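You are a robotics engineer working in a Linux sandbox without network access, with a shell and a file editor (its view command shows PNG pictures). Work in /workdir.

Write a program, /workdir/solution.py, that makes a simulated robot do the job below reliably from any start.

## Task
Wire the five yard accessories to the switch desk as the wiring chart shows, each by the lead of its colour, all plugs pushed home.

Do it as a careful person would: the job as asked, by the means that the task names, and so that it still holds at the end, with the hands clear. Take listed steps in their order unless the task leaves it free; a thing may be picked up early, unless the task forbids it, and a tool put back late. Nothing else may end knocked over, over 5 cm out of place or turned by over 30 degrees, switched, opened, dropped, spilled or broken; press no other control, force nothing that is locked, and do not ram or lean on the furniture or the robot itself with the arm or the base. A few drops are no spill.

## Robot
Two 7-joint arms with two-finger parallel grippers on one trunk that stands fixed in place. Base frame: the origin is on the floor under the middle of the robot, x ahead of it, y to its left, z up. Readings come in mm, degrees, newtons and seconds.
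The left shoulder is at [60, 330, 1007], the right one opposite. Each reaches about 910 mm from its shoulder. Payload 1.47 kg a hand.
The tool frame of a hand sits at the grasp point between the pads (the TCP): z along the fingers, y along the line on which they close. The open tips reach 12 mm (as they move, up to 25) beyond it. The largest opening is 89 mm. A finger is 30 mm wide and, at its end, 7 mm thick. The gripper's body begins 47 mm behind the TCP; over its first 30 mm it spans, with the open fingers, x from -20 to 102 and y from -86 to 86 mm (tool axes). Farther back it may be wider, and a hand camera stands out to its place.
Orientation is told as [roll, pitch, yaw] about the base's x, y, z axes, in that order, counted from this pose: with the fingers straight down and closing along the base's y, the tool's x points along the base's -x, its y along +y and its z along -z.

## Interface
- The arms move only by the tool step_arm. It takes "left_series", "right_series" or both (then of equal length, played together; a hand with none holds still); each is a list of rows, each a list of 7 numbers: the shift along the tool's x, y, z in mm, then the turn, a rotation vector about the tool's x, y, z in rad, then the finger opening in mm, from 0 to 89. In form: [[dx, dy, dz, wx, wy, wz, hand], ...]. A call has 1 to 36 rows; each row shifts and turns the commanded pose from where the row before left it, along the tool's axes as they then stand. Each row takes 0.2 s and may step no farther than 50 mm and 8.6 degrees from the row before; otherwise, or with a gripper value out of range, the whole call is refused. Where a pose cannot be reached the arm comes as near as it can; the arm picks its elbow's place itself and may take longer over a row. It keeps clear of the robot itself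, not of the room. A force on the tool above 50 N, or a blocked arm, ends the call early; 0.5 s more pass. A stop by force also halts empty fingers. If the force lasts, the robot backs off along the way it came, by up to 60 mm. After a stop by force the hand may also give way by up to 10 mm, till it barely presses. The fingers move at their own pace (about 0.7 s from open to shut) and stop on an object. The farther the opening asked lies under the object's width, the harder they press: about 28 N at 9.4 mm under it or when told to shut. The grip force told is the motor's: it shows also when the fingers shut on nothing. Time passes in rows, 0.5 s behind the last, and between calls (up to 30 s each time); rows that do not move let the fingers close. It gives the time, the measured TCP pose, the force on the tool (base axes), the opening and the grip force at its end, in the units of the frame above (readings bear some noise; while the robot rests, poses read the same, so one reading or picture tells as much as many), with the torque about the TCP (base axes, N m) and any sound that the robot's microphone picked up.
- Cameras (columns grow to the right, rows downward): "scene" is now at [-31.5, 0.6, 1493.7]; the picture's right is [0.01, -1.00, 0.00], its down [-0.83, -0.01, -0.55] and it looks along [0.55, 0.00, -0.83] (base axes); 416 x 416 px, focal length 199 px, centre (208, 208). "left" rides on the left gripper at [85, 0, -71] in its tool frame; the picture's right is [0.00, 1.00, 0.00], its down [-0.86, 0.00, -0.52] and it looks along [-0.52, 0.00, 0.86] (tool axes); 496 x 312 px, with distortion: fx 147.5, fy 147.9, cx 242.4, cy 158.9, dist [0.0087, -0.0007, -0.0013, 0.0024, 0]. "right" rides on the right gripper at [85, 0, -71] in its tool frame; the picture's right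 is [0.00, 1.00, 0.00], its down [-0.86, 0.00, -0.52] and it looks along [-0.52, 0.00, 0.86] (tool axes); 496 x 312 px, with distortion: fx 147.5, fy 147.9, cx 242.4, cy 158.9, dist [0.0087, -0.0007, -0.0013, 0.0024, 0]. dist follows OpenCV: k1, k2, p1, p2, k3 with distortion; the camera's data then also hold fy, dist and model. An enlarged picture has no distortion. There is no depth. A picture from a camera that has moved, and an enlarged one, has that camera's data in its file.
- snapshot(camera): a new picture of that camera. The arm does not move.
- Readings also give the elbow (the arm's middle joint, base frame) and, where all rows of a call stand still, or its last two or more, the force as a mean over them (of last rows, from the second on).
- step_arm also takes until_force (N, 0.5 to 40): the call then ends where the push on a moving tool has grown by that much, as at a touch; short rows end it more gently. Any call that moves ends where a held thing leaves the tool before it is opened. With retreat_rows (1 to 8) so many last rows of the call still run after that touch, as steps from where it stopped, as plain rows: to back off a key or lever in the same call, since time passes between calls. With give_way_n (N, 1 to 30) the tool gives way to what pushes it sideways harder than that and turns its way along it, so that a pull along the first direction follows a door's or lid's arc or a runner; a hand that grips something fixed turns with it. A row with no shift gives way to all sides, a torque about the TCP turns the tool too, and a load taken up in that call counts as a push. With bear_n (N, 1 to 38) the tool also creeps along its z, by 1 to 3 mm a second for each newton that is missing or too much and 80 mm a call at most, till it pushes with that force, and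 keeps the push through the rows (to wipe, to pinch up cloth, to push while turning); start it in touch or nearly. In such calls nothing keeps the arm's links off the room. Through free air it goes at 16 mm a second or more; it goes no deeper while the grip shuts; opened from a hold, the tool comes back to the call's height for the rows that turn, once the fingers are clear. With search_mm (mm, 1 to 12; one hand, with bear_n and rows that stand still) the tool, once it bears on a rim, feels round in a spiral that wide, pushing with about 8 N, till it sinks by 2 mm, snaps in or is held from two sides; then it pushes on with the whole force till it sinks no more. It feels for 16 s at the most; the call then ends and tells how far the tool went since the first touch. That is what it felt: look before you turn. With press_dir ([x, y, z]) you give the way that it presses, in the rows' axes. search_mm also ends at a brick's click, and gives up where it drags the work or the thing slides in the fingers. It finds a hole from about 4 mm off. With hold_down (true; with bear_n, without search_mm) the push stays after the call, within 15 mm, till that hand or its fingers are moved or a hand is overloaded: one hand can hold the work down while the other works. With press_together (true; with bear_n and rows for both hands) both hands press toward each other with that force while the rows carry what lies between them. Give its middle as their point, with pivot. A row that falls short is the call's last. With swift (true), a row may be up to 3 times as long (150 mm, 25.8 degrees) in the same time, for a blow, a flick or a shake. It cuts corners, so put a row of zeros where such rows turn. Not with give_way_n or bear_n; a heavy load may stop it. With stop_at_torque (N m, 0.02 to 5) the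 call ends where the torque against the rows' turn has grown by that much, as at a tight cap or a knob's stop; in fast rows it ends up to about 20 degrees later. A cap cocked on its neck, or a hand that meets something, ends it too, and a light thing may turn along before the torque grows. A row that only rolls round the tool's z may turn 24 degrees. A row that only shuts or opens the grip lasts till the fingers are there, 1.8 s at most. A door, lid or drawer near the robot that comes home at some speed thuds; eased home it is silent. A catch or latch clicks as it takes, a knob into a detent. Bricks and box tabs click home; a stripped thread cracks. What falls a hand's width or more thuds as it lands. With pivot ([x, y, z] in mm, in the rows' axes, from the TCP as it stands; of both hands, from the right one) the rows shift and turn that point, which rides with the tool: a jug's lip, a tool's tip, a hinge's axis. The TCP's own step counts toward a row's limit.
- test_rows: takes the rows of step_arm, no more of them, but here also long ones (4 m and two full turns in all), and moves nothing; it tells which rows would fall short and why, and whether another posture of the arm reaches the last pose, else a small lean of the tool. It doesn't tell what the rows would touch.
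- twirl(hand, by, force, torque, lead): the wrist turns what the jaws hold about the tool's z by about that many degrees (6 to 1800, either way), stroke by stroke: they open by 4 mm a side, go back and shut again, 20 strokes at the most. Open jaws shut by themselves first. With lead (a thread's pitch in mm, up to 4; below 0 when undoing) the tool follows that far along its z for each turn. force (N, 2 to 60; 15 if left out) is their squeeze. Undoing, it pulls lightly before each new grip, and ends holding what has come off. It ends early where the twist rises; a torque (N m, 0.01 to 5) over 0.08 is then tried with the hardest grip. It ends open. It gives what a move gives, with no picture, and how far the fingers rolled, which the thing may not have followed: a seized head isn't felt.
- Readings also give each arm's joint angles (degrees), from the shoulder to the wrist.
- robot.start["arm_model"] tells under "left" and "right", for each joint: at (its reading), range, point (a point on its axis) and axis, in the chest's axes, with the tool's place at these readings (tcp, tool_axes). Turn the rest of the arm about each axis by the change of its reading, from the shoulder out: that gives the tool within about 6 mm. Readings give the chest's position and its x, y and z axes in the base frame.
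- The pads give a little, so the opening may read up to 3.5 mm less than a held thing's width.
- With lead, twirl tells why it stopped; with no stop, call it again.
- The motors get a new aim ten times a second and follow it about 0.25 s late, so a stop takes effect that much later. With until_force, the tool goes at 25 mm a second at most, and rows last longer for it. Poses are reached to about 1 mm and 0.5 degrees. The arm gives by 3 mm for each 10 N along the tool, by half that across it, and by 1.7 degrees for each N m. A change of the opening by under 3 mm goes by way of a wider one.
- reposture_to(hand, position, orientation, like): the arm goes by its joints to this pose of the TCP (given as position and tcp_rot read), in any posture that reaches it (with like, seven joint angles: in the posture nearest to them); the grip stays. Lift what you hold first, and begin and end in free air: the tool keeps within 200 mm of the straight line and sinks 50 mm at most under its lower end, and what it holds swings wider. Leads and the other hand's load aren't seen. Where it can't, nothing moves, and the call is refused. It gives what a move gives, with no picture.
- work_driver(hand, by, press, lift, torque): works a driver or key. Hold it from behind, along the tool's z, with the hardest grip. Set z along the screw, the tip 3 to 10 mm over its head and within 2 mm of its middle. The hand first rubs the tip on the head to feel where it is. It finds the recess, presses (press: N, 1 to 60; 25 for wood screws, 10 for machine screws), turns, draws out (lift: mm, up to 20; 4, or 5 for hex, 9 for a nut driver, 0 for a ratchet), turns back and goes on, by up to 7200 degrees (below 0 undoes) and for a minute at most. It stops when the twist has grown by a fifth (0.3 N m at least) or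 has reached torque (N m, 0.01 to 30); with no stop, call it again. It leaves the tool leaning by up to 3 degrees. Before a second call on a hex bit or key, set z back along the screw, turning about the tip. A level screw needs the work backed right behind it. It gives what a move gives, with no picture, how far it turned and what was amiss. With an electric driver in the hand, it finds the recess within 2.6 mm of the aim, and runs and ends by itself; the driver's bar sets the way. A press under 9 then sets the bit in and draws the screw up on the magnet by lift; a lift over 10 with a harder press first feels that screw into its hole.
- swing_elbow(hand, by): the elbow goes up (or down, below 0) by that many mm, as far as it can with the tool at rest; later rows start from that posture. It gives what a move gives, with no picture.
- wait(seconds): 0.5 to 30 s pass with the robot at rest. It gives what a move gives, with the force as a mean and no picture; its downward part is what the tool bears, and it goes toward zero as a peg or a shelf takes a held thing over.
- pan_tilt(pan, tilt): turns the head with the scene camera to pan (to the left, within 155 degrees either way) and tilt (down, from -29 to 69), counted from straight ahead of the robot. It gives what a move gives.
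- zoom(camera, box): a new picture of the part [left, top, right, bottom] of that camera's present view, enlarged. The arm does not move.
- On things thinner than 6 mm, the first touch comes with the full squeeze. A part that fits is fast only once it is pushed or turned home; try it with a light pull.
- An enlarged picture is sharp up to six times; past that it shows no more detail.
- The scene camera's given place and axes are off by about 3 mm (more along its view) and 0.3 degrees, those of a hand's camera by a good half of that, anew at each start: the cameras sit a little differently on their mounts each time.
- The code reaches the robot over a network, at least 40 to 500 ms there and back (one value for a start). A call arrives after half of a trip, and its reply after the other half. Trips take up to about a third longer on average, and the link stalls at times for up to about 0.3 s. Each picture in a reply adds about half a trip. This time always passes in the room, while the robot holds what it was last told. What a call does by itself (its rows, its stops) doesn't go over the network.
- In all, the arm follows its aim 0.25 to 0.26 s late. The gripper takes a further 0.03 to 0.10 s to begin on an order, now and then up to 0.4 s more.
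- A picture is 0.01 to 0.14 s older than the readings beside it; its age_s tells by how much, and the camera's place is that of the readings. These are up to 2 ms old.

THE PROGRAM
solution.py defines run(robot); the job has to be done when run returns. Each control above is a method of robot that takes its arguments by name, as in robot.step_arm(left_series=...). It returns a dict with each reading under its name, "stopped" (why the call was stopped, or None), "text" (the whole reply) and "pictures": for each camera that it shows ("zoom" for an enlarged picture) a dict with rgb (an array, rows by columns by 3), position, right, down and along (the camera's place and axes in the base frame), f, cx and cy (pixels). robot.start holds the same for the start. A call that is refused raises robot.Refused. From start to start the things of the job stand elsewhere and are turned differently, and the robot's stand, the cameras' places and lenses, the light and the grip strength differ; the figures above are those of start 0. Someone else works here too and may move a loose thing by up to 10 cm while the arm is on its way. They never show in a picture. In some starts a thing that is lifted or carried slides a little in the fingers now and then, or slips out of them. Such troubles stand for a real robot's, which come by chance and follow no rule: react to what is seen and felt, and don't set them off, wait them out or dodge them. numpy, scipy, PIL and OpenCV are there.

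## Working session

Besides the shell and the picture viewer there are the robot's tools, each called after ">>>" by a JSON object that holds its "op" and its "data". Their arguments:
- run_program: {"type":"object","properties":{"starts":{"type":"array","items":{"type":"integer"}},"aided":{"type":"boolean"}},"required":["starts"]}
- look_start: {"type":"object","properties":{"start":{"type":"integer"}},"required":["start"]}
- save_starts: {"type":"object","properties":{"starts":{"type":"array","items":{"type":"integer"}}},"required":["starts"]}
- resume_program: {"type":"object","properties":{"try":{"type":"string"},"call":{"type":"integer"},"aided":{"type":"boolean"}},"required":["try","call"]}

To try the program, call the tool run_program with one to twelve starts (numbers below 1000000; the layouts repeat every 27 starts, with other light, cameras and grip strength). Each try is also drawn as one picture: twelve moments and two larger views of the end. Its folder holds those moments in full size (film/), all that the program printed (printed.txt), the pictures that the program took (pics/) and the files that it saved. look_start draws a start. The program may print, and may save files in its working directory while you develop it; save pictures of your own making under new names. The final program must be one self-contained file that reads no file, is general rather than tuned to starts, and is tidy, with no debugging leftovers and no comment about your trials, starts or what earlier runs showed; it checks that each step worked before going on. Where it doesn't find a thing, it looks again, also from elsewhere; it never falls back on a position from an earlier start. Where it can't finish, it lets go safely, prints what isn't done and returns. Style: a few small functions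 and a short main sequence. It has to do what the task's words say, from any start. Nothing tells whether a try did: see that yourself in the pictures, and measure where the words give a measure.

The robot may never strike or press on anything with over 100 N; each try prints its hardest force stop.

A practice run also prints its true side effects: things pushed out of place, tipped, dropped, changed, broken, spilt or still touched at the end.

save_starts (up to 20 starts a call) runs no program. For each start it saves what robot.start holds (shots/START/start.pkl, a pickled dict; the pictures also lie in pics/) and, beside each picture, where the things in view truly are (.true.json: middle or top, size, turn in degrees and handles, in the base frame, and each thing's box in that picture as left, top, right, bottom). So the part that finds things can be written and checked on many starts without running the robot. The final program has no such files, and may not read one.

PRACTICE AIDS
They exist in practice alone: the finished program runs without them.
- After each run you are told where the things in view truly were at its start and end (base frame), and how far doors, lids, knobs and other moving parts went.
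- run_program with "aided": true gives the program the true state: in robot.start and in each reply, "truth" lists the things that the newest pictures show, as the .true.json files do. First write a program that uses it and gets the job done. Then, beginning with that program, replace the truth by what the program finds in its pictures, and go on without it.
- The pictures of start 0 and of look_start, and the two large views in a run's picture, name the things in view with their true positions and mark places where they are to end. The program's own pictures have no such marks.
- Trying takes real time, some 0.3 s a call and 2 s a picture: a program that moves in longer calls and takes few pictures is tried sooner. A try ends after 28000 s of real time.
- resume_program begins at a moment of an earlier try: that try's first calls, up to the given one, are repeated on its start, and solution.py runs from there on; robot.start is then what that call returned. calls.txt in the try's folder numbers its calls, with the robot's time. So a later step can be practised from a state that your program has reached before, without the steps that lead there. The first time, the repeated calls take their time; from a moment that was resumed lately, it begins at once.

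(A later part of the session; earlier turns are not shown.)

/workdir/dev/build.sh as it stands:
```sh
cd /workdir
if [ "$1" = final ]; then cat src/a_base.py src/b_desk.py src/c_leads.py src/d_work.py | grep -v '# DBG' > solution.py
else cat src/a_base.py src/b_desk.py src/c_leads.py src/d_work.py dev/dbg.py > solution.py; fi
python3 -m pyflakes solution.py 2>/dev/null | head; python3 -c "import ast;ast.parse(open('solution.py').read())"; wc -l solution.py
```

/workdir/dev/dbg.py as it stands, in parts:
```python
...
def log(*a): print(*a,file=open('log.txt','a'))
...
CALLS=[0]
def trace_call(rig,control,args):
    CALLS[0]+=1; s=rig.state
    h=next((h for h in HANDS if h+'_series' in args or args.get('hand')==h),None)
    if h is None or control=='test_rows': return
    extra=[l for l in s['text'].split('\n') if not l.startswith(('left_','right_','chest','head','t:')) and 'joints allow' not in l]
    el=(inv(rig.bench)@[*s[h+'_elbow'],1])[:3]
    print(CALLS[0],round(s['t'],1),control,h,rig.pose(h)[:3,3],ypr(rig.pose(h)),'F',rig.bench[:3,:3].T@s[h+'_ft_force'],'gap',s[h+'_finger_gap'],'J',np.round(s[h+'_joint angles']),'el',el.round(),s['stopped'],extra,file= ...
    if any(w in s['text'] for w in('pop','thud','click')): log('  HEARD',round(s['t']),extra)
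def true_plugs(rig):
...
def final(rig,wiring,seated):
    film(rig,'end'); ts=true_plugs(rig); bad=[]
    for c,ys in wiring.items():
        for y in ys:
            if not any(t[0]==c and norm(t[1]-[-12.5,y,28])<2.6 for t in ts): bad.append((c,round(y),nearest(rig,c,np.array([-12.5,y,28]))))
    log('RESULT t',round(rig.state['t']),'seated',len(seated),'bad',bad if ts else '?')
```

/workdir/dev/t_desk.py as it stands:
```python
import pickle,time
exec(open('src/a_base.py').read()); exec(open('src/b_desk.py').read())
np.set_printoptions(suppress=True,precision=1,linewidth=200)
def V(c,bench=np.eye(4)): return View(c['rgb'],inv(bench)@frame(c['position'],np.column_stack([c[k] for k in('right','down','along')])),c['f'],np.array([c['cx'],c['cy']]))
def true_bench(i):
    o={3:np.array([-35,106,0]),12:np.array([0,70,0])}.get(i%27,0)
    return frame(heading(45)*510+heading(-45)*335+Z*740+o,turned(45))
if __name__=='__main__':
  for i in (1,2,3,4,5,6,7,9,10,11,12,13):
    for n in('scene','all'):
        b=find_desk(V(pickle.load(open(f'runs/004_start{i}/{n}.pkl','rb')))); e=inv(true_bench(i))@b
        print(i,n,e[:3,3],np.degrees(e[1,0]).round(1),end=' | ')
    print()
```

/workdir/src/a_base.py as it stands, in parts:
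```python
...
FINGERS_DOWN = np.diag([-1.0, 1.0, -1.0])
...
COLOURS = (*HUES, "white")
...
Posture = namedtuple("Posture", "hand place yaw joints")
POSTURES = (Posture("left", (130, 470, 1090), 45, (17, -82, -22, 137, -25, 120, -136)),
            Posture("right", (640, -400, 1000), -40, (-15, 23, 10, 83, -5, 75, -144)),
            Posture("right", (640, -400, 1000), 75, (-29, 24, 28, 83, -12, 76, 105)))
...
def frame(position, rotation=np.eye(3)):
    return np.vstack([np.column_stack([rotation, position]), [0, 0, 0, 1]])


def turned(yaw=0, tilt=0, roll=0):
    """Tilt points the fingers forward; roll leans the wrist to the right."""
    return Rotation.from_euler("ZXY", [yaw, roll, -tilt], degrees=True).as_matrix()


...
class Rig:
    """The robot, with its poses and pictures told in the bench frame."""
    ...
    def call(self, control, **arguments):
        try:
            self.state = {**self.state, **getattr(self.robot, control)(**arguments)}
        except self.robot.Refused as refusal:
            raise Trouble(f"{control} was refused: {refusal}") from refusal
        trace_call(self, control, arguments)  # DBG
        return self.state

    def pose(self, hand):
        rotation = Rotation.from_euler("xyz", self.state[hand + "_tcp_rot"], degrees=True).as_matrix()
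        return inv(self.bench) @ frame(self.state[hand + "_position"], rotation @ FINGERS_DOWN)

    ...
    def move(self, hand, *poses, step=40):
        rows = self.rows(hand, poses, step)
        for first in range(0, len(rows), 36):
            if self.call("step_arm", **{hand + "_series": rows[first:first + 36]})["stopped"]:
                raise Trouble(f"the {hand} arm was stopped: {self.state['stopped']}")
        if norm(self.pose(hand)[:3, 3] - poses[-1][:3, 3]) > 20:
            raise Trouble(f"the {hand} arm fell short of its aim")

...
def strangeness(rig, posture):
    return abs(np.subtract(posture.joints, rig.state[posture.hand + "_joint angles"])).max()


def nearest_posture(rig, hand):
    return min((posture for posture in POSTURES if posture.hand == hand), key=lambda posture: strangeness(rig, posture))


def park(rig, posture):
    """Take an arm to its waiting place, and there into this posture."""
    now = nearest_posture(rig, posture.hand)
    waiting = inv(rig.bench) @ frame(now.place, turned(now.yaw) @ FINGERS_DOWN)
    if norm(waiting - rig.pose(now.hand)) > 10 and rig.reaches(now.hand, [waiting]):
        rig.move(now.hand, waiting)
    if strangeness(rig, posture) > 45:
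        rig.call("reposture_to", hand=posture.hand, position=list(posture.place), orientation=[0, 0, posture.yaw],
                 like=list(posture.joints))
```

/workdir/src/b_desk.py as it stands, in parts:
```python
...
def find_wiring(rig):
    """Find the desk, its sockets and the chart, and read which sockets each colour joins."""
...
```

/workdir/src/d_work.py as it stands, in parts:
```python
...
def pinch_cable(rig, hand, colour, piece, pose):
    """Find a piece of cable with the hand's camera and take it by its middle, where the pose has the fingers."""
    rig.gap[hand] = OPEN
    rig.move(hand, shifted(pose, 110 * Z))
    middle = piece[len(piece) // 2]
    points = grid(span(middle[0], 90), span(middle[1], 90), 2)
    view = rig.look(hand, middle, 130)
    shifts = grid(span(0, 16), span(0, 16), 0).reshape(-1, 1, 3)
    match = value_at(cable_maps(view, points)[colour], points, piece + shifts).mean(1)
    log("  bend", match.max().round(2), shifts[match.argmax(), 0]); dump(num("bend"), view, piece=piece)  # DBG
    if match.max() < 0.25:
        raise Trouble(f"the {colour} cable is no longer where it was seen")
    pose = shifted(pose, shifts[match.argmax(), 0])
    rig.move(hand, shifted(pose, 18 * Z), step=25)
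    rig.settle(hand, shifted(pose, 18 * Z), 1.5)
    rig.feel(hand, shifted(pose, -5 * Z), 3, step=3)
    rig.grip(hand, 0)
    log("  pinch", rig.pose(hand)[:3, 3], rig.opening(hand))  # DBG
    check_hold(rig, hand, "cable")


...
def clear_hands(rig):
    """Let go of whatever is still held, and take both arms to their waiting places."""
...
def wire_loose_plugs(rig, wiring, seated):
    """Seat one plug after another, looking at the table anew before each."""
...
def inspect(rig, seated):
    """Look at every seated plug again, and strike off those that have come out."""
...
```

```bash
cd /workdir && for r in 30 32 33; do echo == $r; grep " left " runs/022_start$r/moves.txt | sed -e 's/stopped in row.*//' -e 's/F \[[^]]*\]//' -e 's/gap [0-9.]*//' | awk -F'[][]' '{split($2,p," "); if (p[3]>190 || NR<8) print}' | cut -c1-150 | head -24; done
```

```text
== 30
2 3.7 step_arm left [ 131.3  470.9 1090.6] [45. -0.  0.]   J [  14.  -79.  -22.  137.  -25.  119. -139.] el [-208.  414. 1110.] None []
8 13.4 step_arm left [-71.  181.4 114.4] [ 0.  29.9  0.1]   J [ 16. -24.  -4. 166. -54.  33. -78.] el [-324.  489.  555.] None []
11 16.4 step_arm left [-78.8  48.8 105.8] [-25.   30.2  25. ]   J [ 24.   5.   6. 137. -55.  50. -95.] el [-268.  345.  551.] None []
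14 20.3 step_arm left [-83.6   6.8 102.6] [ 25.2  29.9 -30.1]   J [ 24.   5.   4. 141. -77.  35.  -7.] el [-267.  353.  557.] None []
17 25.1 step_arm left [-142.3  471.4  350.3] [-0.1 -0.  -0.1]   J [  28.  -85.  -22.  135.  -28.  126. -126.] el [-355.  701.  342.] None []
55 121.2 step_arm left [-138.9   74.1  178.9] [9.9 8.  0.2]   J [ 46. -15. -18. 140. -16.  54. -88.] el [-264.  457.  559.] None []
56 123.4 step_arm left [-98.2  76.4  99.8] [9.8 8.  0. ]   J [ 42.  -4. -22. 144. -15.  38. -93.] el [-258.  397.  560.] None []
77 155.0 step_arm left [-63.7  36.6 200. ] [ 0.3  8.1 -0.2]   J [  39.   -6.  -20.  128.  -11.   54. -109.] el [-261.  409.  561.] None []
79 158.8 step_arm left [-131.6  477.8  347.9] [-0.1 -0.1 -0.2]   J [  18.  -82.  -23.  136.  -26.  121. -135.] el [-392.  687.  358.] None []
100 200.8 step_arm left [-65.3 211.  200.4] [0.3 7.6 0. ]   J [  19.  -37.  -14.  154.  -17.   59. -119.] el [-330.  556.  528.] None []
102 203.6 step_arm left [-130.8  475.5  347.8] [-0.2  0.2 -0.2]   J [   6.  -77.  -22.  138.  -24.  116. -145.] el [-440.  652.  378.] None []
129 251.1 step_arm left [-62.9 151.2 199.7] [-0.2  8.2  0.1]   J [  10.  -25.    0.  147.   -8.   54. -120.] el [-326.  492.  556.] None []
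131 254.5 step_arm left [-135.9  475.4  349.8] [-0.2 -0.2  0. ]   J [  -2.  -74.  -20.  138.  -21.  114. -152.] el [-464.  620.  393.] None []
155 298.4 step_arm left [-63.4 -35.7 202.3] [ 0.1  7.9 -0. ]   J [  18.    7.    5.  114.  -10.   57. -107.] el [-244.  348.  551.] None []
157 303.2 step_arm left [-133.5  471.1  350.6] [-0.1  0.3  0.1]   J [   3.  -75.  -20.  138.  -22.  115. -147.] el [-449.  639.  386.] None []
179 345.4 step_arm left [ -64.  -152.9  199.2] [-0.1  8.1 -0.3]   J [  36.   28.  -11.   84.   -2.   65. -108.] el [-241.  248.  499.] None []
181 350.7 step_arm left [-132.7  474.7  350.3] [-0.2  0.1  0.3]   J [  18.  -81.  -22.  136.  -26.  121. -135.] el [-392.  686.  361.] None []
205 393.8 step_arm left [-63.5  73.5 199.6] [0.  7.9 0. ]   J [   7.  -12.    9.  135.   -6.   53. -115.] el [-292.  427.  563.] None []
207 397.4 step_arm left [-135.4  475.2  351. ] [ 0.   0.3 -0.1]   J [  -4.  -74.  -20.  138.  -20.  113. -154.] el [-473.  617.  394.] None []
234 441.4 step_arm left [-62.6   0.8 199.6] [0.1 8.1 0. ]   J [   9.    1.   12.  121.   -9.   55. -109.] el [-256.  374.  559.] None []
236 445.4 step_arm left [-134.3  475.4  347.4] [ 0.  -0.1  0. ]   J [  -3.  -74.  -20.  138.  -21.  113. -152.] el [-465.  619.  391.] None []
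262 491.0 step_arm left [ -61.7 -211.1  201.5] [-0.1  8.  -0.2]   J [  30.   42.   -3.   61.   -6.   74. -106.] el [-219.  201.  447.] None []
264 496.1 step_arm left [-139.5  474.4  348. ] [ 0.2  0.  -0.2]   J [  12.  -80.  -21.  137.  -24.  119. -139.] el [-417.  674.  363.] None []
332 610.9 step_arm left [ -63.  -212.3  203.4] [0.3 7.7 0.2]   J [  30.   43.   -3.   59.   -5.   76. -106.] el [-219.  197.  442.] None []
== 32
2 2.9 step_arm left [ 129.3  469.8 1089.9] [45.1  0.1  0. ]   J [  30.  -86.  -22.  135.  -28.  127. -124.] el [-178.  490. 1073.] None []
9 13.8 step_arm left [-71.2 180.  115.9] [-0.1 29.8  0. ]   J [ 44.  -9. -15. 150. -51.  41. -67.] el [-238.  514.  565.] None []
12 15.9 step_arm left [-77.6  47.5 106.7] [-25.   29.9  24.9]   J [ 48.  19.  -9. 118. -44.  56. -98.] el [-250.  372.  530.] None []
15 19.1 step_arm left [-81.2   6.6 103.9] [ 25.   30.2 -30.1]   J [ 58.  19. -21. 124. -61.  36. -14.] el [-264.  375.  531.] None []
18 23.4 step_arm left [-106.   569.9  347.9] [ 1.3  0.2 -0.3]   J [  43.  -91.  -21.  134.  -29.  133. -112.] el [-253.  810.  311.] None []
57 104.3 step_arm left [-85.8  56.5 179.5] [0.2 7.8 0.3]   J [  80.    9.  -51.  119.   -1.   54. -105.] el [-244.  439.  550.] None []
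58 105.6 step_arm left [-47.9  57.4 100.8] [-0.3  8.1 -0.4]   J [  73.   21.  -48.  122.   12.   41. -118.] el [-262.  386.  527.] None []
76 127.9 step_arm left [-62.7  38.5 201.1] [-0.1  8.1 -0.1]   J [  75.   12.  -49.  112.    2.   57. -109.] el [-245.  421.  543.] None []
78 131.6 step_arm left [-83.1 573.4 351.3] [-0.1  0.2 -0.1]   J [  42.  -90.  -20.  134.  -28.  132. -113.] el [-226.  816.  319.] None []
100 169.3 step_arm left [-62.8 211.9 199.6] [ 0.3  7.7 -0.2]   J [ 68. -32. -43. 143. -32.  63. -90.] el [-150.  621.  535.] None []
102 172.2 step_arm left [-83.1 574.2 351.3] [-0.3  0.2  0.1]   J [  40.  -89.  -21.  134.  -28.  132. -115.] el [-240.  820.  318.] None []
123 211.2 step_arm left [-64.2 152.  199.9] [-0.3  8.3 -0.2]   J [ 72. -17. -45. 134. -24.  57. -94.] el [-179.  552.  559.] None []
125 214.5 step_arm left [-84.6 574.8 351.4] [-0.1 -0.  -0.2]   J [  39.  -89.  -21.  134.  -28.  131. -115.] el [-240.  818.  322.] None []
147 252.6 step_arm left [-63.4 -37.7 199.5] [ 0.   7.9 -0.4]   J [  77.   37.  -61.   92.   26.   67. -122.] el [-299.  334.  488.] None []
149 257.0 step_arm left [-81.  574.5 351.4] [-0.4  0.3 -0.4]   J [  43.  -91.  -20.  134.  -29.  133. -112.] el [-220.  820.  311.] None []
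172 300.7 step_arm left [-63.3  75.3 199.3] [0.3 8.2 0.2]   J [  47.    2.  -19.  120.   -9.   56. -102.] el [-213.  463.  560.] None []
174 304.5 step_arm left [-81.9 575.3 351. ] [-0.6 -0.1 -0.3]   J [  26.  -84.  -22.  135.  -27.  125. -128.] el [-306.  804.  344.] None []
195 339.6 step_arm left [ -64.  -151.2  200.7] [ 0.1  8.  -0.2]   J [  35.   53.   -3.   44.   -5.   82. -101.] el [-184.  265.  402.] None []
197 345.2 step_arm left [-82.4 574.4 354.3] [-0.3  0.3  0.1]   J [  17.  -80.  -22.  136.  -26.  121. -136.] el [-347.  785.  363.] None []
336 544.0 step_arm left [ -62.9 -151.7  202.7] [ 0.2  8.  -0.2]   J [  35.   53.   -5.   42.   -4.   83. -102.] el [-185.  265.  400.] None []
349 554.5 step_arm left [-62.8 212.6 200.2] [-0.   8.1  0. ]   J [  29.  -23.   -8.  145.  -13.   56. -106.] el [-240.  592.  557.] None []
351 557.5 step_arm left [-80.5 575.9 349.4] [-0.4 -0.1 -0.3]   J [  14.  -80.  -23.  137.  -26.  119. -139.] el [-359.  778.  367.] None []
== 33
2 2.6 step_arm left [ 129.1  470.2 1090.1] [45.1 -0.   0. ]   J [  31.  -86.  -22.  135.  -28.  127. -124.] el [-179.  496. 1076.] None []
9 12.0 step_arm left [-73.3 179.4 113.7] [ 0.1 29.6  0.2]   J [ 45.  -8. -15. 150. -50.  41. -67.] el [-239.  515.  566.] None []
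12 13.7 step_arm left [-79.2  49.9 105.3] [-24.9  30.2  25.1]   J [ 48.  19.  -8. 118. -45.  56. -98.] el [-246.  374.  526.] None []
15 16.4 step_arm left [-81.6   5.8 103.3] [ 24.8  29.9 -30.3]   J [ 58.  19. -21. 124. -61.  36. -14.] el [-262.  379.  526.] None []
18 20.3 step_arm left [-104.2  572.1  351.7] [ 1.7  0.4 -0.1]   J [  44.  -91.  -20.  134.  -29.  133. -111.] el [-248.  814.  313.] None []
66 122.2 step_arm left [-86.9 123.1 179.7] [-10.    7.7   0.2]   J [  92.  -14.  -61.  133.  -24.   54. -100.] el [-169.  525.  560.] None []
67 123.3 step_arm left [-43.  121.8  99.9] [-10.   8.   0.]   J [  88.   11.  -66.  136.    6.   35. -127.] el [-249.  436.  551.] None []
85 144.1 step_arm left [-64.3 212.3 200.3] [0.  8.1 0.2]   J [ 147.   35. -131.  144.   22.   58. -135.] el [-376.  519.  526.] None []
87 146.5 reposture_to left [-159.9  404.4  194.6] [-28.  -61.7  20.6]   J [  79.  -20.  -76.  140.    0.  106. -135.] el [-143.  573.  547.] stopped (
91 158.1 step_arm left [-83.6 576.2 351.1] [-0.2 -0.1 -0.1]   J [  31.  -86.  -22.  135.  -28.  128. -123.] el [-281.  813.  333.] None ['stops so far
111 183.4 step_arm left [-63.8 152.5 200.6] [ 0.2  8.1 -0.2]   J [  49.  -13.  -24.  134.  -16.   55. -100.] el [-209.  541.  563.] None ['stops so fa
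113 186.4 step_arm left [-82.4 573.5 352.3] [-0.3  0.   0.1]   J [  27.  -84.  -22.  135.  -28.  125. -127.] el [-300.  809.  349.] None ['stops so fa
135 221.2 step_arm left [-64.5  37.  198.6] [ 0.2  8.2 -0.1]   J [  52.   10.  -24.  112.   -5.   57. -104.] el [-221.  429.  548.] None ['stops so fa
137 225.0 step_arm left [-83.2 576.4 351.3] [-0.3 -0.   0.2]   J [  30.  -86.  -22.  135.  -28.  127. -125.] el [-289.  812.  339.] None ['stops so fa
160 262.1 step_arm left [-63.5 -37.5 199.4] [0.2 8.3 0.1]   J [  59.   27.  -35.   92.    8.   63. -110.] el [-245.  357.  510.] None ['stops so far: 
162 266.8 step_arm left [-80.8 577.7 349.7] [-0.5 -0.3 -0.2]   J [  36.  -88.  -22.  134.  -29.  130. -120.] el [-256.  819.  325.] None ['stops so fa
185 300.1 step_arm left [ -63.5 -151.7  201. ] [-0.3  8.2  0. ]   J [  42.   55.  -22.   42.   10.   83. -106.] el [-199.  260.  396.] None ['stops so
187 305.3 step_arm left [-84.8 576.7 348.5] [ 0.1 -0.1 -0.2]   J [  32.  -87.  -22.  135.  -28.  128. -122.] el [-279.  815.  329.] None ['stops so fa
209 337.5 step_arm left [-63.7  76.2 201.4] [-0.1  8.   0. ]   J [  52.    2.  -25.  120.   -8.   56. -103.] el [-216.  465.  557.] None ['stops so fa
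211 340.9 step_arm left [-83.2 574.6 348.1] [-0.3 -0.  -0.1]   J [  29.  -86.  -22.  136.  -28.  126. -125.] el [-294.  811.  340.] None ['stops so fa
335 505.2 step_arm left [ -62.5 -151.3  201.8] [0.2 7.9 0.3]   J [  40.   56.  -18.   39.    7.   85. -105.] el [-197.  259.  391.] None ['stops so fa
348 515.0 step_arm left [-64.6 211.3 199.1] [0.  8.1 0. ]   J [ 48. -25. -25. 144. -21.  58. -99.] el [-204.  604.  553.] None ['stops so far: 1, the 
350 517.6 step_arm left [-83.2 576.4 350.6] [-0.4  0.1 -0.1]   J [  27.  -85.  -22.  136.  -28.  125. -128.] el [-303.  807.  342.] None ['stops so fa
```

```bash
cd /workdir && cat dev/x4.py; cp solution.py /tmp/sol_dbg.py; cat > solution.py <<'P'
def run(robot):
    s=robot.start
    print(s['right_position'],s['right_tcp_rot'],s['right_joint angles'],s['left_joint angles'])
    for k,(yaw,like) in enumerate([(75,(-29,24,28,83,-12,76,105))]*3+[(76,(-29,24,28,83,-12,76,105)),(75,(-15,23,10,83,-5,75,100)),(-40,(-15,23,10,83,-5,75,-144)),(75,(-15,23,10,83,-5,75,100)),(-40,(-15,23,10,83,-5,75,-144))]):
        try:
            r=robot.reposture_to(hand='right',position=[640,-400,1000],orientation=[0,0,yaw],like=list(like))
            print(k,r['t'],r['right_joint angles'],r['text'].split('\n')[-1][:200])
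        except robot.Refused as e: print(k,'refused',e)
P
```

```text
def test_rig(robot,i):
    robot.start={**robot.start,'pictures':{c:robot.snapshot(camera=c)['pictures'][c] for c in ('left','right','scene')}}
    rig=Rig(robot); o={3:np.array([-35,106,0]),12:np.array([0,70,0])}.get(i%27,0)
    rig.bench=frame(heading(45)*510+heading(-45)*335+Z*740+o,turned(45)); return rig
def run(robot):
    rig=test_rig(robot,28); h='left'; rig.gap[h]=0; goal=seated_plug('red',76); home=plug_frame(goal)@hold_for(8)
    def T(tag):
        rig.look('scene',[0,76,28],100); t=nearest(rig,'red',goal.place); log(tag,rig.pose(h)[:3,3]-home[:3,3],rig.opening(h),t[1:],[w for w in('snap','pop') if w in last])
    last=''; T('jam')
    last=rig.call('step_arm',left_series=[[0,0,0,0,0,0,OPEN]]*2)['text']; rig.gap[h]=OPEN; rig.call('wait',seconds=1); T('open')
    rig.move(h,shifted(home,-2*X),step=5); rig.settle(h,shifted(home,-2*X),1); rig.grip(h,0); T('regrip')
    rig.feel(h,shifted(rig.pose(h),25*X),17); last=rig.state['text']; T('push')
    for k in range(7):
        rig.move(h,shifted(rig.pose(h),-1.5*X),step=1); last=rig.state['text']; T(f'pull{k} {rig.state["left_ft_force"]}')
        if 'pop' in last: break
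    rig.grip(h,OPEN); rig.call('wait',seconds=2); last=rig.state['text']; T('let go')
    release(rig,h); log('out',standing_out(rig,h,goal,home)); T('end')
    rig.move(h,above(home))
    for place,yaw in (((130,470,1090),45),((110,480,1100),30)):
        W=inv(rig.bench)@frame(place,turned(yaw)@FINGERS_DOWN)
        for P in (W,above(plug_frame(seated_plug('',212))@hold_for(8)),W,above(plug_frame(seated_plug('',-152))@hold_for(8)),W):
            rig.move(h,P); log(rig.pose(h)[:3,3],np.round(rig.state['left_joint angles']),(inv(rig.bench)@[*rig.state['left_elbow'],1])[:3])
```

>>> {"op": "resume_program", "data": {"try": "022_start33", "call": 361}}

```text
start 33: the simulator could not run this start; take another
```

```bash
cd /workdir && ls runs | tail -6 && wc -l solution.py /tmp/sol_dbg.py && head -5 solution.py && ls -la runs/$(ls runs | tail -1) | head
```

```text
020_start31
021_start28
022_start30
022_start32
022_start33
023_start33
    8 solution.py
 1010 /tmp/sol_dbg.py
 1018 total
def run(robot):
    s=robot.start
    print(s['right_position'],s['right_tcp_rot'],s['right_joint angles'],s['left_joint angles'])
    for k,(yaw,like) in enumerate([(75,(-29,24,28,83,-12,76,105))]*3+[(76,(-29,24,28,83,-12,76,105)),(75,(-15,23,10,83,-5,75,100)),(-40,(-15,23,10,83,-5,75,-144)),(75,(-15,23,10,83,-5,75,100)),(-40,(-15,23,10,83,-5,75,-144))]):
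        try:
total 16
drwxr-xr-x  3 agent agent 4096 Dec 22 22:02 .
drwxr-xr-x 47 agent agent 4096 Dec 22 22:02 ..
drwxr-xr-x  2 agent agent 4096 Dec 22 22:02 .link
-rw-r--r--  1 agent agent    0 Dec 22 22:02 printed.txt
-rw-r--r--  1 agent agent  622 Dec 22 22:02 solution.py
```

```bash
cd /workdir && cat src/a_base.py > solution.py && cat >> solution.py <<'P'
def trace_call(*a): pass
def run(robot):
    rig=Rig(robot); rng=np.random.default_rng(1)
    for p in POSTURES[:2]: park(rig,p)
    def go(p,like=None):
        t=rig.state['t']
        try:
            rig.call('reposture_to',hand=p.hand,position=list(p.place),orientation=[0,0,p.yaw],like=list(like or p.joints))
            return f"ok{rig.state['t']-t:.1f}"
        except Trouble as e: return 'REFUSED'
    o=[]
    for k in range(24):
        p=POSTURES[2-k%2]; r=go(p); o.append(r)
        if r=='REFUSED':
            o.append('again:'+go(p)); o.append('again:'+go(p))
    print(o)
    for by in (-40,-40,60,60):
        rig.call('swing_elbow',hand='left',by=by); print(by,np.round(rig.state['left_joint angles']),np.round(rig.state['left_elbow']))
    print(go(POSTURES[0]),np.round(rig.state['left_joint angles']),np.round(rig.state['left_elbow']))
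P
```

```text
(no output)
```

>>> {"op": "run_program", "data": {"starts": [33], "aided": true}}

```text
start 33: the program ran to its end; ended at 150 s after 34 calls; force stops 0; side effects: none; picture: runs/024_start33/film.png
truly, at the start (base frame, mm): red lead middle [519.0, -98.0, 743.0]; red plug middle [594.0, -13.0, 746.0], turned 126.0 degrees; red plug middle [625.0, -55.0, 746.0], turned 126.0 degrees; yellow lead middle [415.0, 94.0, 743.0]; yellow plug middle [490.0, 180.0, 746.0], turned 126.0 degrees; yellow plug middle [520.0, 138.0, 746.0], turned 126.0 degrees; green lead middle [616.0, -120.0, 743.0]; green plug middle [709.0, -54.0, 746.0], turned 112.0 degrees; green plug middle [729.0, -102.0, 746.0], turned 112.0 degrees; blue lead middle [430.0, -7.0, 743.0]; blue plug middle [511.0, 72.0, 746.0], turned 121.0 degrees; blue plug middle [538.0, 28.0, 746.0], turned 121.0 degrees; white lead middle [270.0, 88.0, 742.0]; white plug middle [355.0, 164.0, 746.0], turned 118.0 degrees; white plug middle [380.0, 118.0, 746.0], turned 118.0 degrees; door lever middle [361.0, 519.0, 1021.0], turned to -0.0 degrees (shut 0.0, open 40.0)
truly, at the end (base frame, mm): red lead middle [519.0, -98.0, 743.0]; red plug middle [594.0, -13.0, 746.0], turned 126.0 degrees; red plug middle [625.0, -55.0, 746.0], turned 126.0 degrees; yellow lead middle [415.0, 94.0, 743.0]; yellow plug middle [490.0, 180.0, 746.0], turned 126.0 degrees; yellow plug middle [520.0, 138.0, 746.0], turned 126.0 degrees; green lead middle [616.0, -120.0, 743.0]; green plug middle [709.0, -54.0, 746.0], turned 112.0 degrees; green plug middle [729.0, -102.0, 746.0], turned 112.0 degrees; blue lead middle [430.0, -7.0, 743.0]; blue plug middle [511.0, 72.0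, 746.0], turned 121.0 degrees; blue plug middle [538.0, 28.0, 746.0], turned 121.0 degrees; white lead middle [270.0, 88.0, 742.0]; white plug middle [355.0, 164.0, 746.0], turned 118.0 degrees; white plug middle [380.0, 118.0, 746.0], turned 118.0 degrees; door lever middle [361.0, 519.0, 1021.0], turned to -0.0 degrees (shut 0.0, open 40.0)
truly, parts that move: door lever turns from 0 (shut) to 40 (open) degrees: -0 at the start, -0 to -0 on the way, -0 at the end
['ok5.6', 'ok5.6', 'ok5.6', 'ok5.6', 'ok5.7', 'ok5.6', 'ok5.6', 'ok5.6', 'ok5.6', 'ok5.7', 'ok5.6', 'ok5.6', 'ok5.6', 'ok5.6', 'ok5.6', 'ok5.6', 'ok5.7', 'ok5.6', 'ok5.6', 'ok5.6', 'ok5.6', 'ok5.7', 'ok5.6', 'ok5.6']
-40 [  51.  -93.  -19.  133.  -28.  137. -105.] [-115.  568. 1039.]
-40 [  83. -101.  -10.  129.  -21.  150.  -69.] [  31.  626. 1002.]
60 [  38.  -89.  -21.  134.  -29.  131. -117.] [-160.  527. 1061.]
60 [   6.  -77.  -22.  137.  -24.  116. -145.] [-211.  382. 1118.]
ok1.0 [  16.  -80.  -22.  137.  -26.  120. -137.] [-208.  426. 1105.]
```

```bash
cd /workdir && python3 - <<'P'
import re
p='src/a_base.py'; s=open(p).read()
s=s.replace('(17, -82, -22, 137, -25, 120, -136)','(10, -79, -22, 137, -25, 118, -141)')
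a=s.index('def park(rig, posture):')
s=s[:a]+'''def park(rig, posture):
    """Take an arm to its waiting place, and there into this posture, from which it drifts as it works."""
    now = nearest_posture(rig, posture.hand)
    waiting = inv(rig.bench) @ frame(now.place, turned(now.yaw) @ FINGERS_DOWN)
    if norm(waiting - rig.pose(now.hand)) > 30:
        with suppress(Trouble):
            rig.move(now.hand, waiting)
    for rise in (0, 10, 20):
        if strangeness(rig, posture) > 12:
            with suppress(Trouble):
                rig.call("reposture_to", hand=posture.hand, position=(posture.place + rise * Z).tolist(),
                         orientation=[0, 0, posture.yaw], like=list(posture.joints))
'''
open(p,'w').write(s)
p='src/d_work.py'; s=open(p).read()
s=s.replace('match.max() < 0.25','match.max() < 0.18')
a=s.index('def run(robot):')
s=s[:a]+'''def run(robot):
    rig, wiring, seated = Rig(robot), {}, {}
    for _ in range(3):
        try:
            wiring = wiring or find_wiring(rig)
            wire_loose_plugs(rig, wiring, seated)
            log("inspect")  # DBG
            inspect(rig, seated)
            if len(seated) == 2 * len(wiring):
                break
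            break  # DBG
        except Trouble as trouble:
            print(f"Trying again: {trouble}.")
            log("STOPPED", trouble)  # DBG
            clear_hands(rig)
    undone = [colour for colour in COLOURS if not wiring or any(y not in seated for y in wiring[colour])]
    print(f"Not wired: {', '.join(undone)}." if undone else "All five leads are wired and pushed home.")
    final(rig, wiring, seated)  # DBG
'''
open(p,'w').write(s)
p='dev/dbg.py'; s=open(p).read()
s=s.replace("    if any(w in s['text'] for w in('pop','thud','click'))","    if 'leant' in s['text'] or 'passed its limit' in s['text'] or 'blocked' in s['text']: log('  CONTACT',CALLS[0],extra)\n    if any(w in s['text'] for w in('pop','thud','click'))")
s=s.replace("norm(t[1]-[-12.5,y,28])<2.6","norm(t[1]-[-12.5,y,28])<3.6")
open(p,'w').write(s)
P
bash dev/build.sh
```

```text
1013 solution.py
```

>>> {"op": "run_program", "data": {"starts": [34,35,36,37], "aided": true}}

```text
start 34: the program ran to its end; ended at 587 s after 351 calls; force stops 0; side effects: none; picture: runs/025_start34/film.png
truly, at the start (base frame, mm): red lead middle [588.0, -74.0, 743.0]; red plug middle [635.0, 29.0, 746.0], turned 143.0 degrees; red plug middle [677.0, -3.0, 746.0], turned 143.0 degrees; yellow lead middle [426.0, 3.0, 744.0]; yellow plug middle [431.0, 116.0, 746.0], turned 162.0 degrees; yellow plug middle [482.0, 102.0, 746.0], turned 164.0 degrees; green lead middle [527.0, -123.0, 744.0]; green plug middle [622.0, -50.0, 746.0], turned 116.0 degrees; green plug middle [632.0, -100.0, 747.0], turned 120.0 degrees; blue lead middle [499.0, 30.0, 743.0]; blue plug middle [562.0, 124.0, 746.0], turned 133.0 degrees; blue plug middle [598.0, 86.0, 746.0], turned 133.0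 degrees; white lead middle [426.0, 90.0, 743.0]; white plug middle [459.0, 199.0, 746.0], turned 150.0 degrees; white plug middle [504.0, 172.0, 746.0], turned 150.0 degrees; door lever middle [361.0, 519.0, 1021.0], turned to -0.0 degrees (shut 0.0, open 40.0)
truly, at the end (base frame, mm): red lead middle [548.0, 20.0, 755.0]; red plug middle [535.0, 168.0, 768.0], turned 135.0 degrees; red plug middle [696.0, 7.0, 768.0], turned 135.0 degrees; yellow lead middle [426.0, 131.0, 752.0]; yellow plug middle [439.0, 265.0, 768.0], turned 135.0 degrees; yellow plug middle [562.0, 142.0, 768.0], turned 135.0 degrees; green lead middle [592.0, -27.0, 753.0]; green plug middle [588.0, 115.0, 768.0], turned 135.0 degrees; green plug middle [738.0, -35.0, 768.0], turned 134.0 degrees; blue lead middle [477.0, 83.0, 753.0]; blue plug middle [481.0, 222.0, 768.0], turned 135.0 degrees; blue plug middle [615.0, 88.0, 768.0], turned 135.0 degrees; white lead middle [639.0, -78.0, 753.0]; white plug middle [642.0, 61.0, 767.0], turned 135.0 degrees; white plug middle [781.0, -78.0, 768.0], turned 135.0 degrees; door lever middle [361.0, 519.0, 1021.0], turned to -0.0 degrees (shut 0.0, open 40.0)
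truly, parts that move: door lever turns from 0 (shut) to 40 (open) degrees: -0 at the start, -0 to -0 on the way, -0 at the end
All five leads are wired and pushed home.

start 35: the program ran to its end; ended at 638 s after 369 calls; force stops 0; side effects: none; picture: runs/025_start35/film.png
truly, at the start (base frame, mm): red lead middle [541.0, -156.0, 743.0]; red plug middle [589.0, -52.0, 746.0], turned 142.0 degrees; red plug middle [630.0, -85.0, 746.0], turned 142.0 degrees; yellow lead middle [442.0, 80.0, 743.0]; yellow plug middle [508.0, 172.0, 746.0], turned 132.0 degrees; yellow plug middle [543.0, 133.0, 746.0], turned 132.0 degrees; green lead middle [671.0, -269.0, 743.0]; green plug middle [658.0, -156.0, 746.0], turned 173.0 degrees; green plug middle [709.0, -162.0, 746.0], turned 173.0 degrees; blue lead middle [499.0, -13.0, 743.0]; blue plug middle [555.0, 86.0, 746.0], turned 137.0 degrees; blue plug middle [593.0, 50.0, 746.0], turned 137.0 degrees; white lead middle [372.0, 31.0, 743.0]; white plug middle [418.0, 135.0, 746.0], turned 142.0 degrees; white plug middle [460.0, 104.0, 746.0], turned 141.0 degrees; door lever middle [361.0, 519.0, 1021.0], turned to -0.0 degrees (shut 0.0, open 40.0)
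truly, at the end (base frame, mm): red lead middle [548.0, 21.0, 753.0]; red plug middle [535.0, 168.0, 768.0], turned 135.0 degrees; red plug middle [696.0, 7.0, 768.0], turned 135.0 degrees; yellow lead middle [427.0, 130.0, 752.0]; yellow plug middle [438.0, 265.0, 768.0], turned 135.0 degrees; yellow plug middle [562.0, 142.0, 768.0], turned 135.0 degrees; green lead middle [593.0, -29.0, 753.0]; green plug middle [588.0, 115.0, 768.0], turned 135.0 degrees; green plug middle [738.0, -35.0, 768.0], turned 135.0 degrees; blue lead middle [477.0, 83.0, 753.0]; blue plug middle [481.0, 222.0, 768.0], turned 135.0 degrees; blue plug middle [615.0, 88.0, 768.0], turned 135.0 degrees; white lead middle [641.0, -79.0, 753.0]; white plug middle [642.0, 61.0, 768.0], turned 135.0 degrees; white plug middle [781.0, -78.0, 768.0], turned 136.0 degrees; door lever middle [361.0, 519.0, 1021.0], turned to -0.0 degrees (shut 0.0, open 40.0)
truly, parts that move: door lever turns from 0 (shut) to 40 (open) degrees: -0 at the start, -0 to -0 on the way, -0 at the end
All five leads are wired and pushed home.

start 36: the program ran to its end; ended at 300 s after 214 calls; force stops 0; side effects: none; picture: runs/025_start36/film.png
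truly, at the start (base frame, mm): red lead middle [564.0, -97.0, 743.0]; red plug middle [615.0, 4.0, 746.0], turned 140.0 degrees; red plug middle [655.0, -29.0, 746.0], turned 140.0 degrees; yellow lead middle [417.0, 85.0, 743.0]; yellow plug middle [504.0, 158.0, 746.0], turned 122.0 degrees; yellow plug middle [528.0, 113.0, 746.0], turned 117.0 degrees; green lead middle [532.0, -195.0, 742.0]; green plug middle [587.0, -95.0, 747.0], turned 138.0 degrees; green plug middle [625.0, -131.0, 746.0], turned 137.0 degrees; blue lead middle [483.0, -40.0, 743.0]; blue plug middle [545.0, 55.0, 746.0], turned 134.0 degrees; blue plug middle [581.0, 18.0, 746.0], turned 134.0 degrees; white lead middle [370.0, 105.0, 743.0]; white plug middle [386.0, 217.0, 746.0], turned 158.0 degrees; white plug middle [435.0, 200.0, 746.0], turned 156.0 degrees; door lever middle [361.0, 519.0, 1021.0], turned to -0.0 degrees (shut 0.0, open 40.0)
truly, at the end (base frame, mm): red lead middle [564.0, -97.0, 743.0]; red plug middle [615.0, 4.0, 746.0], turned 140.0 degrees; red plug middle [655.0, -29.0, 746.0], turned 140.0 degrees; yellow lead middle [417.0, 85.0, 743.0]; yellow plug middle [504.0, 158.0, 746.0], turned 122.0 degrees; yellow plug middle [528.0, 113.0, 746.0], turned 117.0 degrees; green lead middle [532.0, -195.0, 742.0]; green plug middle [587.0, -95.0, 747.0], turned 138.0 degrees; green plug middle [625.0, -131.0, 746.0], turned 137.0 degrees; blue lead middle [483.0, -40.0, 743.0]; blue plug middle [545.0, 55.0, 746.0], turned 134.0 degrees; blue plug middle [581.0, 18.0, 746.0], turned 134.0 degrees; white lead middle [370.0, 105.0, 743.0]; white plug middle [386.0, 217.0, 746.0], turned 158.0 degrees; white plug middle [435.0, 200.0, 746.0], turned 156.0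 degrees; door middle [157.0, 723.0, 999.0], turned to 0.0 degrees (shut 0.0, open 100.0)
truly, parts that move: door lever turns from 0 (shut) to 40 (open) degrees: -0 at the start, -0 to -0 on the way, -0 at the end; door turns from 0 (shut) to 100 (open) degrees: 0 at the start, 0 to 0 on the way, 0 at the end
Looking again: the sockets were not all seen.
Looking again: the sockets were not all seen.
Looking again: the sockets were not all seen.
Trying again: the wiring could not be read.
Looking again: the sockets were not all seen.
Looking again: the sockets were not all seen.
Looking again: the sockets were not all seen.
Trying again: the wiring could not be read.
Looking again: the sockets were not all seen.
Looking again: the sockets were not all seen.
Looking again: the sockets were not all seen.
Trying again: the wiring could not be read.
Not wired: red, yellow, green, blue, white.

start 37: the program ran to its end; ended at 713 s after 357 calls; force stops 0; side effects: none; picture: runs/025_start37/film.png
truly, at the start (base frame, mm): red lead middle [545.0, -150.0, 743.0]; red plug middle [578.0, -41.0, 746.0], turned 150.0 degrees; red plug middle [623.0, -68.0, 746.0], turned 150.0 degrees; yellow lead middle [446.0, 76.0, 743.0]; yellow plug middle [509.0, 171.0, 746.0], turned 133.0 degrees; yellow plug middle [545.0, 133.0, 746.0], turned 133.0 degrees; green lead middle [690.0, -178.0, 743.0]; green plug middle [740.0, -76.0, 746.0], turned 140.0 degrees; green plug middle [780.0, -109.0, 746.0], turned 140.0 degrees; blue lead middle [542.0, -12.0, 743.0]; blue plug middle [638.0, 43.0, 746.0], turned 113.0 degrees; blue plug middle [658.0, -5.0, 746.0], turned 113.0 degrees; white lead middle [283.0, 129.0, 743.0]; white plug middle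 [380.0, 188.0, 746.0], turned 108.0 degrees; white plug middle [396.0, 139.0, 746.0], turned 108.0 degrees; door lever middle [361.0, 519.0, 1021.0], turned to -0.0 degrees (shut 0.0, open 40.0)
truly, at the end (base frame, mm): red lead middle [548.0, 21.0, 753.0]; red plug middle [535.0, 168.0, 768.0], turned 135.0 degrees; red plug middle [696.0, 7.0, 768.0], turned 135.0 degrees; yellow lead middle [428.0, 130.0, 752.0]; yellow plug middle [439.0, 265.0, 768.0], turned 135.0 degrees; yellow plug middle [562.0, 142.0, 768.0], turned 135.0 degrees; green lead middle [594.0, -29.0, 754.0]; green plug middle [589.0, 115.0, 768.0], turned 135.0 degrees; green plug middle [738.0, -35.0, 768.0], turned 135.0 degrees; blue lead middle [473.0, 88.0, 753.0]; blue plug middle [481.0, 222.0, 768.0], turned 135.0 degrees; blue plug middle [615.0, 88.0, 768.0], turned 135.0 degrees; white lead middle [641.0, -79.0, 753.0]; white plug middle [642.0, 61.0, 768.0], turned 135.0 degrees; white plug middle [781.0, -78.0, 768.0], turned 135.0 degrees; door lever middle [361.0, 519.0, 1021.0], turned to -0.0 degrees (shut 0.0, open 40.0)
truly, parts that move: door lever turns from 0 (shut) to 40 (open) degrees: -0 at the start, -0 to -0 on the way, -0 at the end
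All five leads are wired and pushed home.
```

```bash
cd /workdir && bash dev/brief.sh 025; grep survey runs/025_start36/log.txt | cut -c1-250; ls runs/025_start36/pics | head -40
```

```text
== runs/025_start34
survey 22 n=10 fit 1.11 [596.5 124.2 741.3]
aside -6 [-218.4  101.1    0. ] [-136.7   -0.     0. ] to -125 -330.0 45 15 |bend 0.67 [ 4. -3.  0.] |pinch [-213.5   97.1   24.1] 3.0
scan02 c10.0 yellow(-125,115,20)->210 L t8
scan04 c9.0 blue(-30,-22,0)->-37 L t8
scan06 c8.4 blue(-28,29,0)->152 L t8
scan08 c7.9 yellow(-95,73,-20)->37 L t8
scan10 c4.9 green(-110,-135,-20)->0 L t8
scan12 c3.6 red(-39,-138,10)->-150 L t8
scan14 c2.9 red(-44,-87,10)->74 L t8
scan16 c2.4 green(-139,-175,-70)->-211 R t20
scan18 c2.4 white(-203,-316,40)->-74 R+ t8
scan20 c0.0 white(-113,-324,-60)->-271 R t20 r-15
inspect 4. 3. 3. 3. 3. 4. 4. 0. 1. 0.
RESULT t 587 seated 10 bad [('white', -74, ('white', array([-12.7, -76.9,  25.7]), np.float64(-0.15359180150794316), 93))]
== runs/025_start35
survey 21 n=10 fit 0.17 [596.2 123.6 740.3]
aside 0 [-304.9   78.6    0. ] [-72.4  -0.    0. ] to -125 -398.4 45 15 |bend 0.46 [1. 2. 0.] |pinch [-301.2   79.7   24.9] 2.7
scan02 c7.1 yellow(-31,43,-10)->38 L t8
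scan04 c7.1 yellow(-27,96,0)->212 L t8
scan06 c7.1 blue(-54,-52,0)->-38 L t8
scan08 c6.9 blue(-55,2,0)->152 L t8
scan10 c7.0 red(-125,-172,10)->-152 L t8
scan12 c6.7 red(-131,-120,10)->76 L t8
scan14 c5.5 green(-157,-245,30)->0 R+ t8
scan16 c3.1 green(-118,-273,-70)->-212 R t20
scan18 c3.1 white(-149,-382,30)->-76 R+ t8
scan20 c0.0 white(-108,-387,-80)->-273 R t20 r-15
inspect 2. 2. 2. 2. 2. 3. 1. 1. 1. 1.
RESULT t 638 seated 10 bad []
== runs/025_start36
survey 22 n=11 fit 0.4 [595.8 123.1 740.8]
survey 22 n=11 fit 0.28 [595.9 123.3 740.4]
survey 22 n=11 fit 0.63 [596.2 123.2 740. ]
STOPPED the wiring could not be read
survey 21 n=11 fit 0.46 [596.  123.1 740.1]
survey 23 n=11 fit 0.38 [596.  123.3 740. ]
survey 23 n=11 fit 0.26 [596.2 123.3 740.2]
STOPPED the wiring could not be read
survey 21 n=11 fit 0.32 [596.3 122.9 740. ]
survey 22 n=11 fit 0.32 [596.  122.8 740.3]
survey 23 n=11 fit 0.29 [596.2 123.4 740. ]
STOPPED the wiring could not be read
RESULT t 299 seated 0 bad []
== runs/025_start37
survey 19 n=10 fit 0.49 [595.5 122.4 740.1]
aside 0 [-287.8  271.     0. ] [-118.   -0.    0.] to -125 -368.0 45 15 |bend 0.36 [ 4. -8.  0.] |pinch [-281.5  262.    25. ] 2.7
scan02 c7.5 yellow(-24,50,0)->38 L t8
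scan04 c7.4 yellow(-22,102,0)->212 L t8
scan06 c7.4 blue(-21,-80,-20)->152 L t8
scan08 c5.1 blue(-43,-124,-50)->-38 L t8
scan10 c5.1 red(-113,-149,10)->-152 L t8
scan12 c5.1 red(-126,-98,10)->76 L t8
scan14 c5.1 green(-36,-237,0)->0 R+ t8
scan16 c2.7 green(-32,-278,-60)->-212 R t20
scan18 c2.7 white(-154,-347,30)->-76 R+ t8
scan20 c0.0 white(-97,-363,-70)->-272 R t20 r-15
inspect 3. 2. 3. 3. 3. 3. 2. 2. 2. 2.
RESULT t 712 seated 10 bad []
survey 22 [-272.4 -272.8 -212.4 -152.   -75.6  -37.9    0.    37.9   75.9  152.   211.7] 0.4 [-10.9  12.3   0.8] [-0.5  1.8 -0.7] [-0.8 -2.9 -0.2] [595.8 123.1 740.8]
survey 22 [-271.7 -272.  -212.1 -152.1  -76.1  -38.     0.    37.9   76.1  152.1  212.2] 0.28 [-10.3   8.    0.4] [ 0.   1.9 -0.6] [-0.1 -2.8  1.6] [595.9 123.3 740.4]
survey 22 [-271.8 -272.7 -212.6 -152.4  -75.9  -37.8    0.    37.9   76.   152.1  212.3] 0.63 [-10.5  12.1  -0. ] [-0.3  1.6 -0.3] [-0.5 -2.9  1.2] [596.2 123.2 740. ]
survey 21 [-272.9 -273.3 -212.7 -152.3  -75.9  -37.9    0.    38.1   76.   152.   211.9] 0.46 [-10.4  13.5   0.1] [-0.6  1.5 -0.4] [-0.8 -3.2  0.6] [596.  123.1 740.1]
survey 23 [-272.6 -273.1 -212.7 -152.5  -76.   -38.1    0.    38.    76.   151.9  211.9] 0.38 [-10.2  13.6   0. ] [-0.1  1.4 -0.4] [-0.3 -2.7  1.2] [596.  123.3 740. ]
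survey 23 [-272.7 -272.8 -212.6 -152.4  -76.   -38.1    0.    38.    76.   152.   212. ] 0.26 [-10.4  12.1   0.2] [-0.4  1.5 -0.5] [-0.5 -2.6  2. ] [596.2 123.3 740.2]
survey 21 [-272.5 -272.3 -212.3 -152.1  -76.1  -38.     0.    37.9   76.   152.2  212.1] 0.32 [-10.6  11.7   0. ] [-0.8  1.4 -0.6] [-0.5 -3.2  1.8] [596.3 122.9 740. ]
survey 22 [-273.3 -273.4 -213.1 -152.7  -76.   -37.9    0.    38.2   76.1  152.2  212.1] 0.32 [-10.7   6.2   0.3] [-0.6  1.5 -1.2] [-0.9 -2.8  1. ] [596.  122.8 740.3]
survey 23 [-272.2 -272.1 -212.  -152.   -76.1  -38.     0.    38.2   76.1  152.3  212.4] 0.29 [-10.4  12.1  -0. ] [-0.3  1.4 -0.9] [ 0.1 -2.9  2.8] [596.2 123.4 740. ]
000_left.json
000_left.png
000_right.json
000_right.png
000_scene.json
000_scene.png
006_scene.json
006_scene.png
009_zoom.json
009_zoom.png
013_zoom.json
013_zoom.png
017_zoom.json
017_zoom.png
023_zoom.json
023_zoom.png
027_zoom.json
027_zoom.png
030_zoom.json
030_zoom.png
034_scene.json
034_scene.png
037_zoom.json
037_zoom.png
041_zoom.json
041_zoom.png
045_zoom.json
045_zoom.png
051_zoom.json
051_zoom.png
055_zoom.json
055_zoom.png
058_zoom.json
058_zoom.png
062_scene.json
062_scene.png
065_zoom.json
065_zoom.png
069_zoom.json
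069_zoom.png
```

```bash
cd /workdir && cat dev/t_fit2.py; grep survey runs/025_start34/log.txt runs/022_start30/log.txt | cut -c1-250; ls dev
```

```text
import glob,sys,os
__name__='x'; exec(open('dev/t_desk.py').read())
np.set_printoptions(precision=2)
def LV(f):
    p=pickle.load(open(f,'rb')); return View(p['rgb'],p['pose'],p['f'],p['centre']),p
for d in sys.argv[1:]:
    S={}
    for h in HANDS:
        for k in range(7):
            if os.path.exists(f'{d}/{h}{k}.pkl'): v,p=LV(f'{d}/{h}{k}.pkl'); S[h[0]+str(k)]=[(h,v,q) for q in find_rings(v,p['y'])]
    print(d,{k:len(v) for k,v in S.items()})
    for name in (' '.join(S),'l0 l1 l2 r0 r1','l0 l1 l2 r0 r2 r3','l0 l1 l2 r0 r1 r2','l0 l1 l2 r0 r3'):
        b,e,ys,w=fit_sockets(sum((S.get(k,[]) for k in name.split()),[])); b=p['bench']@b@frame([0,ys[abs(ys).argmin()],0]); E=inv(true_bench(int(d.split('start')[1])))@b
        print('  ',name[:22].ljust(22),len(ys),w.round(2),E[:3,3],np.degrees(E[1,0]).round(2),e['left'][:3,3],e['right'][:3,3])
runs/025_start34/log.txt:survey 22 [-270.9 -210.5 -150.2  -74.1  -37.     0.    37.1   74.   152.5  210.5] 1.11 [-3.6  1.4  1.3] [0.5 1.1 4.7] [ 2.6  1.7 -2.1] [596.5 124.2 741.3]
runs/022_start30/log.txt:survey 21 [-273.3 -212.5 -151.7  -74.3  -37.3    0.    37.2   74.4  152.2  210.8] 0.5 [-9.1 -3.1  1.5] [1.3 0.7 1.4] [-0.4  1.2 -3.5] [560.6 228.3 741.5]
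brief.sh
build.sh
dbg.py
kin.py
lib.py
m.png
m2.png
mont.py
ov.py
pm.py
t_cond.py
t_desk.py
t_det.py
t_fit.py
t_fit2.py
t_plug.py
t_ring.py
x1.py
x2.py
x3.py
x4.py
```

```bash
cd /workdir && cat dev/t_desk.py | head -30; cat runs/025_start34/pics/009_zoom.json | head -c 700; ls runs/025_start34/pics | head -24 | tr '\n' ' '
```

```text
import pickle,time
exec(open('src/a_base.py').read()); exec(open('src/b_desk.py').read())
np.set_printoptions(suppress=True,precision=1,linewidth=200)
def V(c,bench=np.eye(4)): return View(c['rgb'],inv(bench)@frame(c['position'],np.column_stack([c[k] for k in('right','down','along')])),c['f'],np.array([c['cx'],c['cy']]))
def true_bench(i):
    o={3:np.array([-35,106,0]),12:np.array([0,70,0])}.get(i%27,0)
    return frame(heading(45)*510+heading(-45)*335+Z*740+o,turned(45))
if __name__=='__main__':
  for i in (1,2,3,4,5,6,7,9,10,11,12,13):
    for n in('scene','all'):
        b=find_desk(V(pickle.load(open(f'runs/004_start{i}/{n}.pkl','rb')))); e=inv(true_bench(i))@b
        print(i,n,e[:3,3],np.degrees(e[1,0]).round(1),end=' | ')
    print()
000_left.json 000_left.png 000_right.json 000_right.png 000_scene.json 000_scene.png 008_scene.json 008_scene.png 011_zoom.json 011_zoom.png 015_zoom.json 015_zoom.png 018_zoom.json 018_zoom.png 024_zoom.json 024_zoom.png 028_zoom.json 028_zoom.png 031_zoom.json 031_zoom.png 034_zoom.json 034_zoom.png 035_zoom.json 035_zoom.png cat: runs/025_start34/pics/009_zoom.json: No such file or directory
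```

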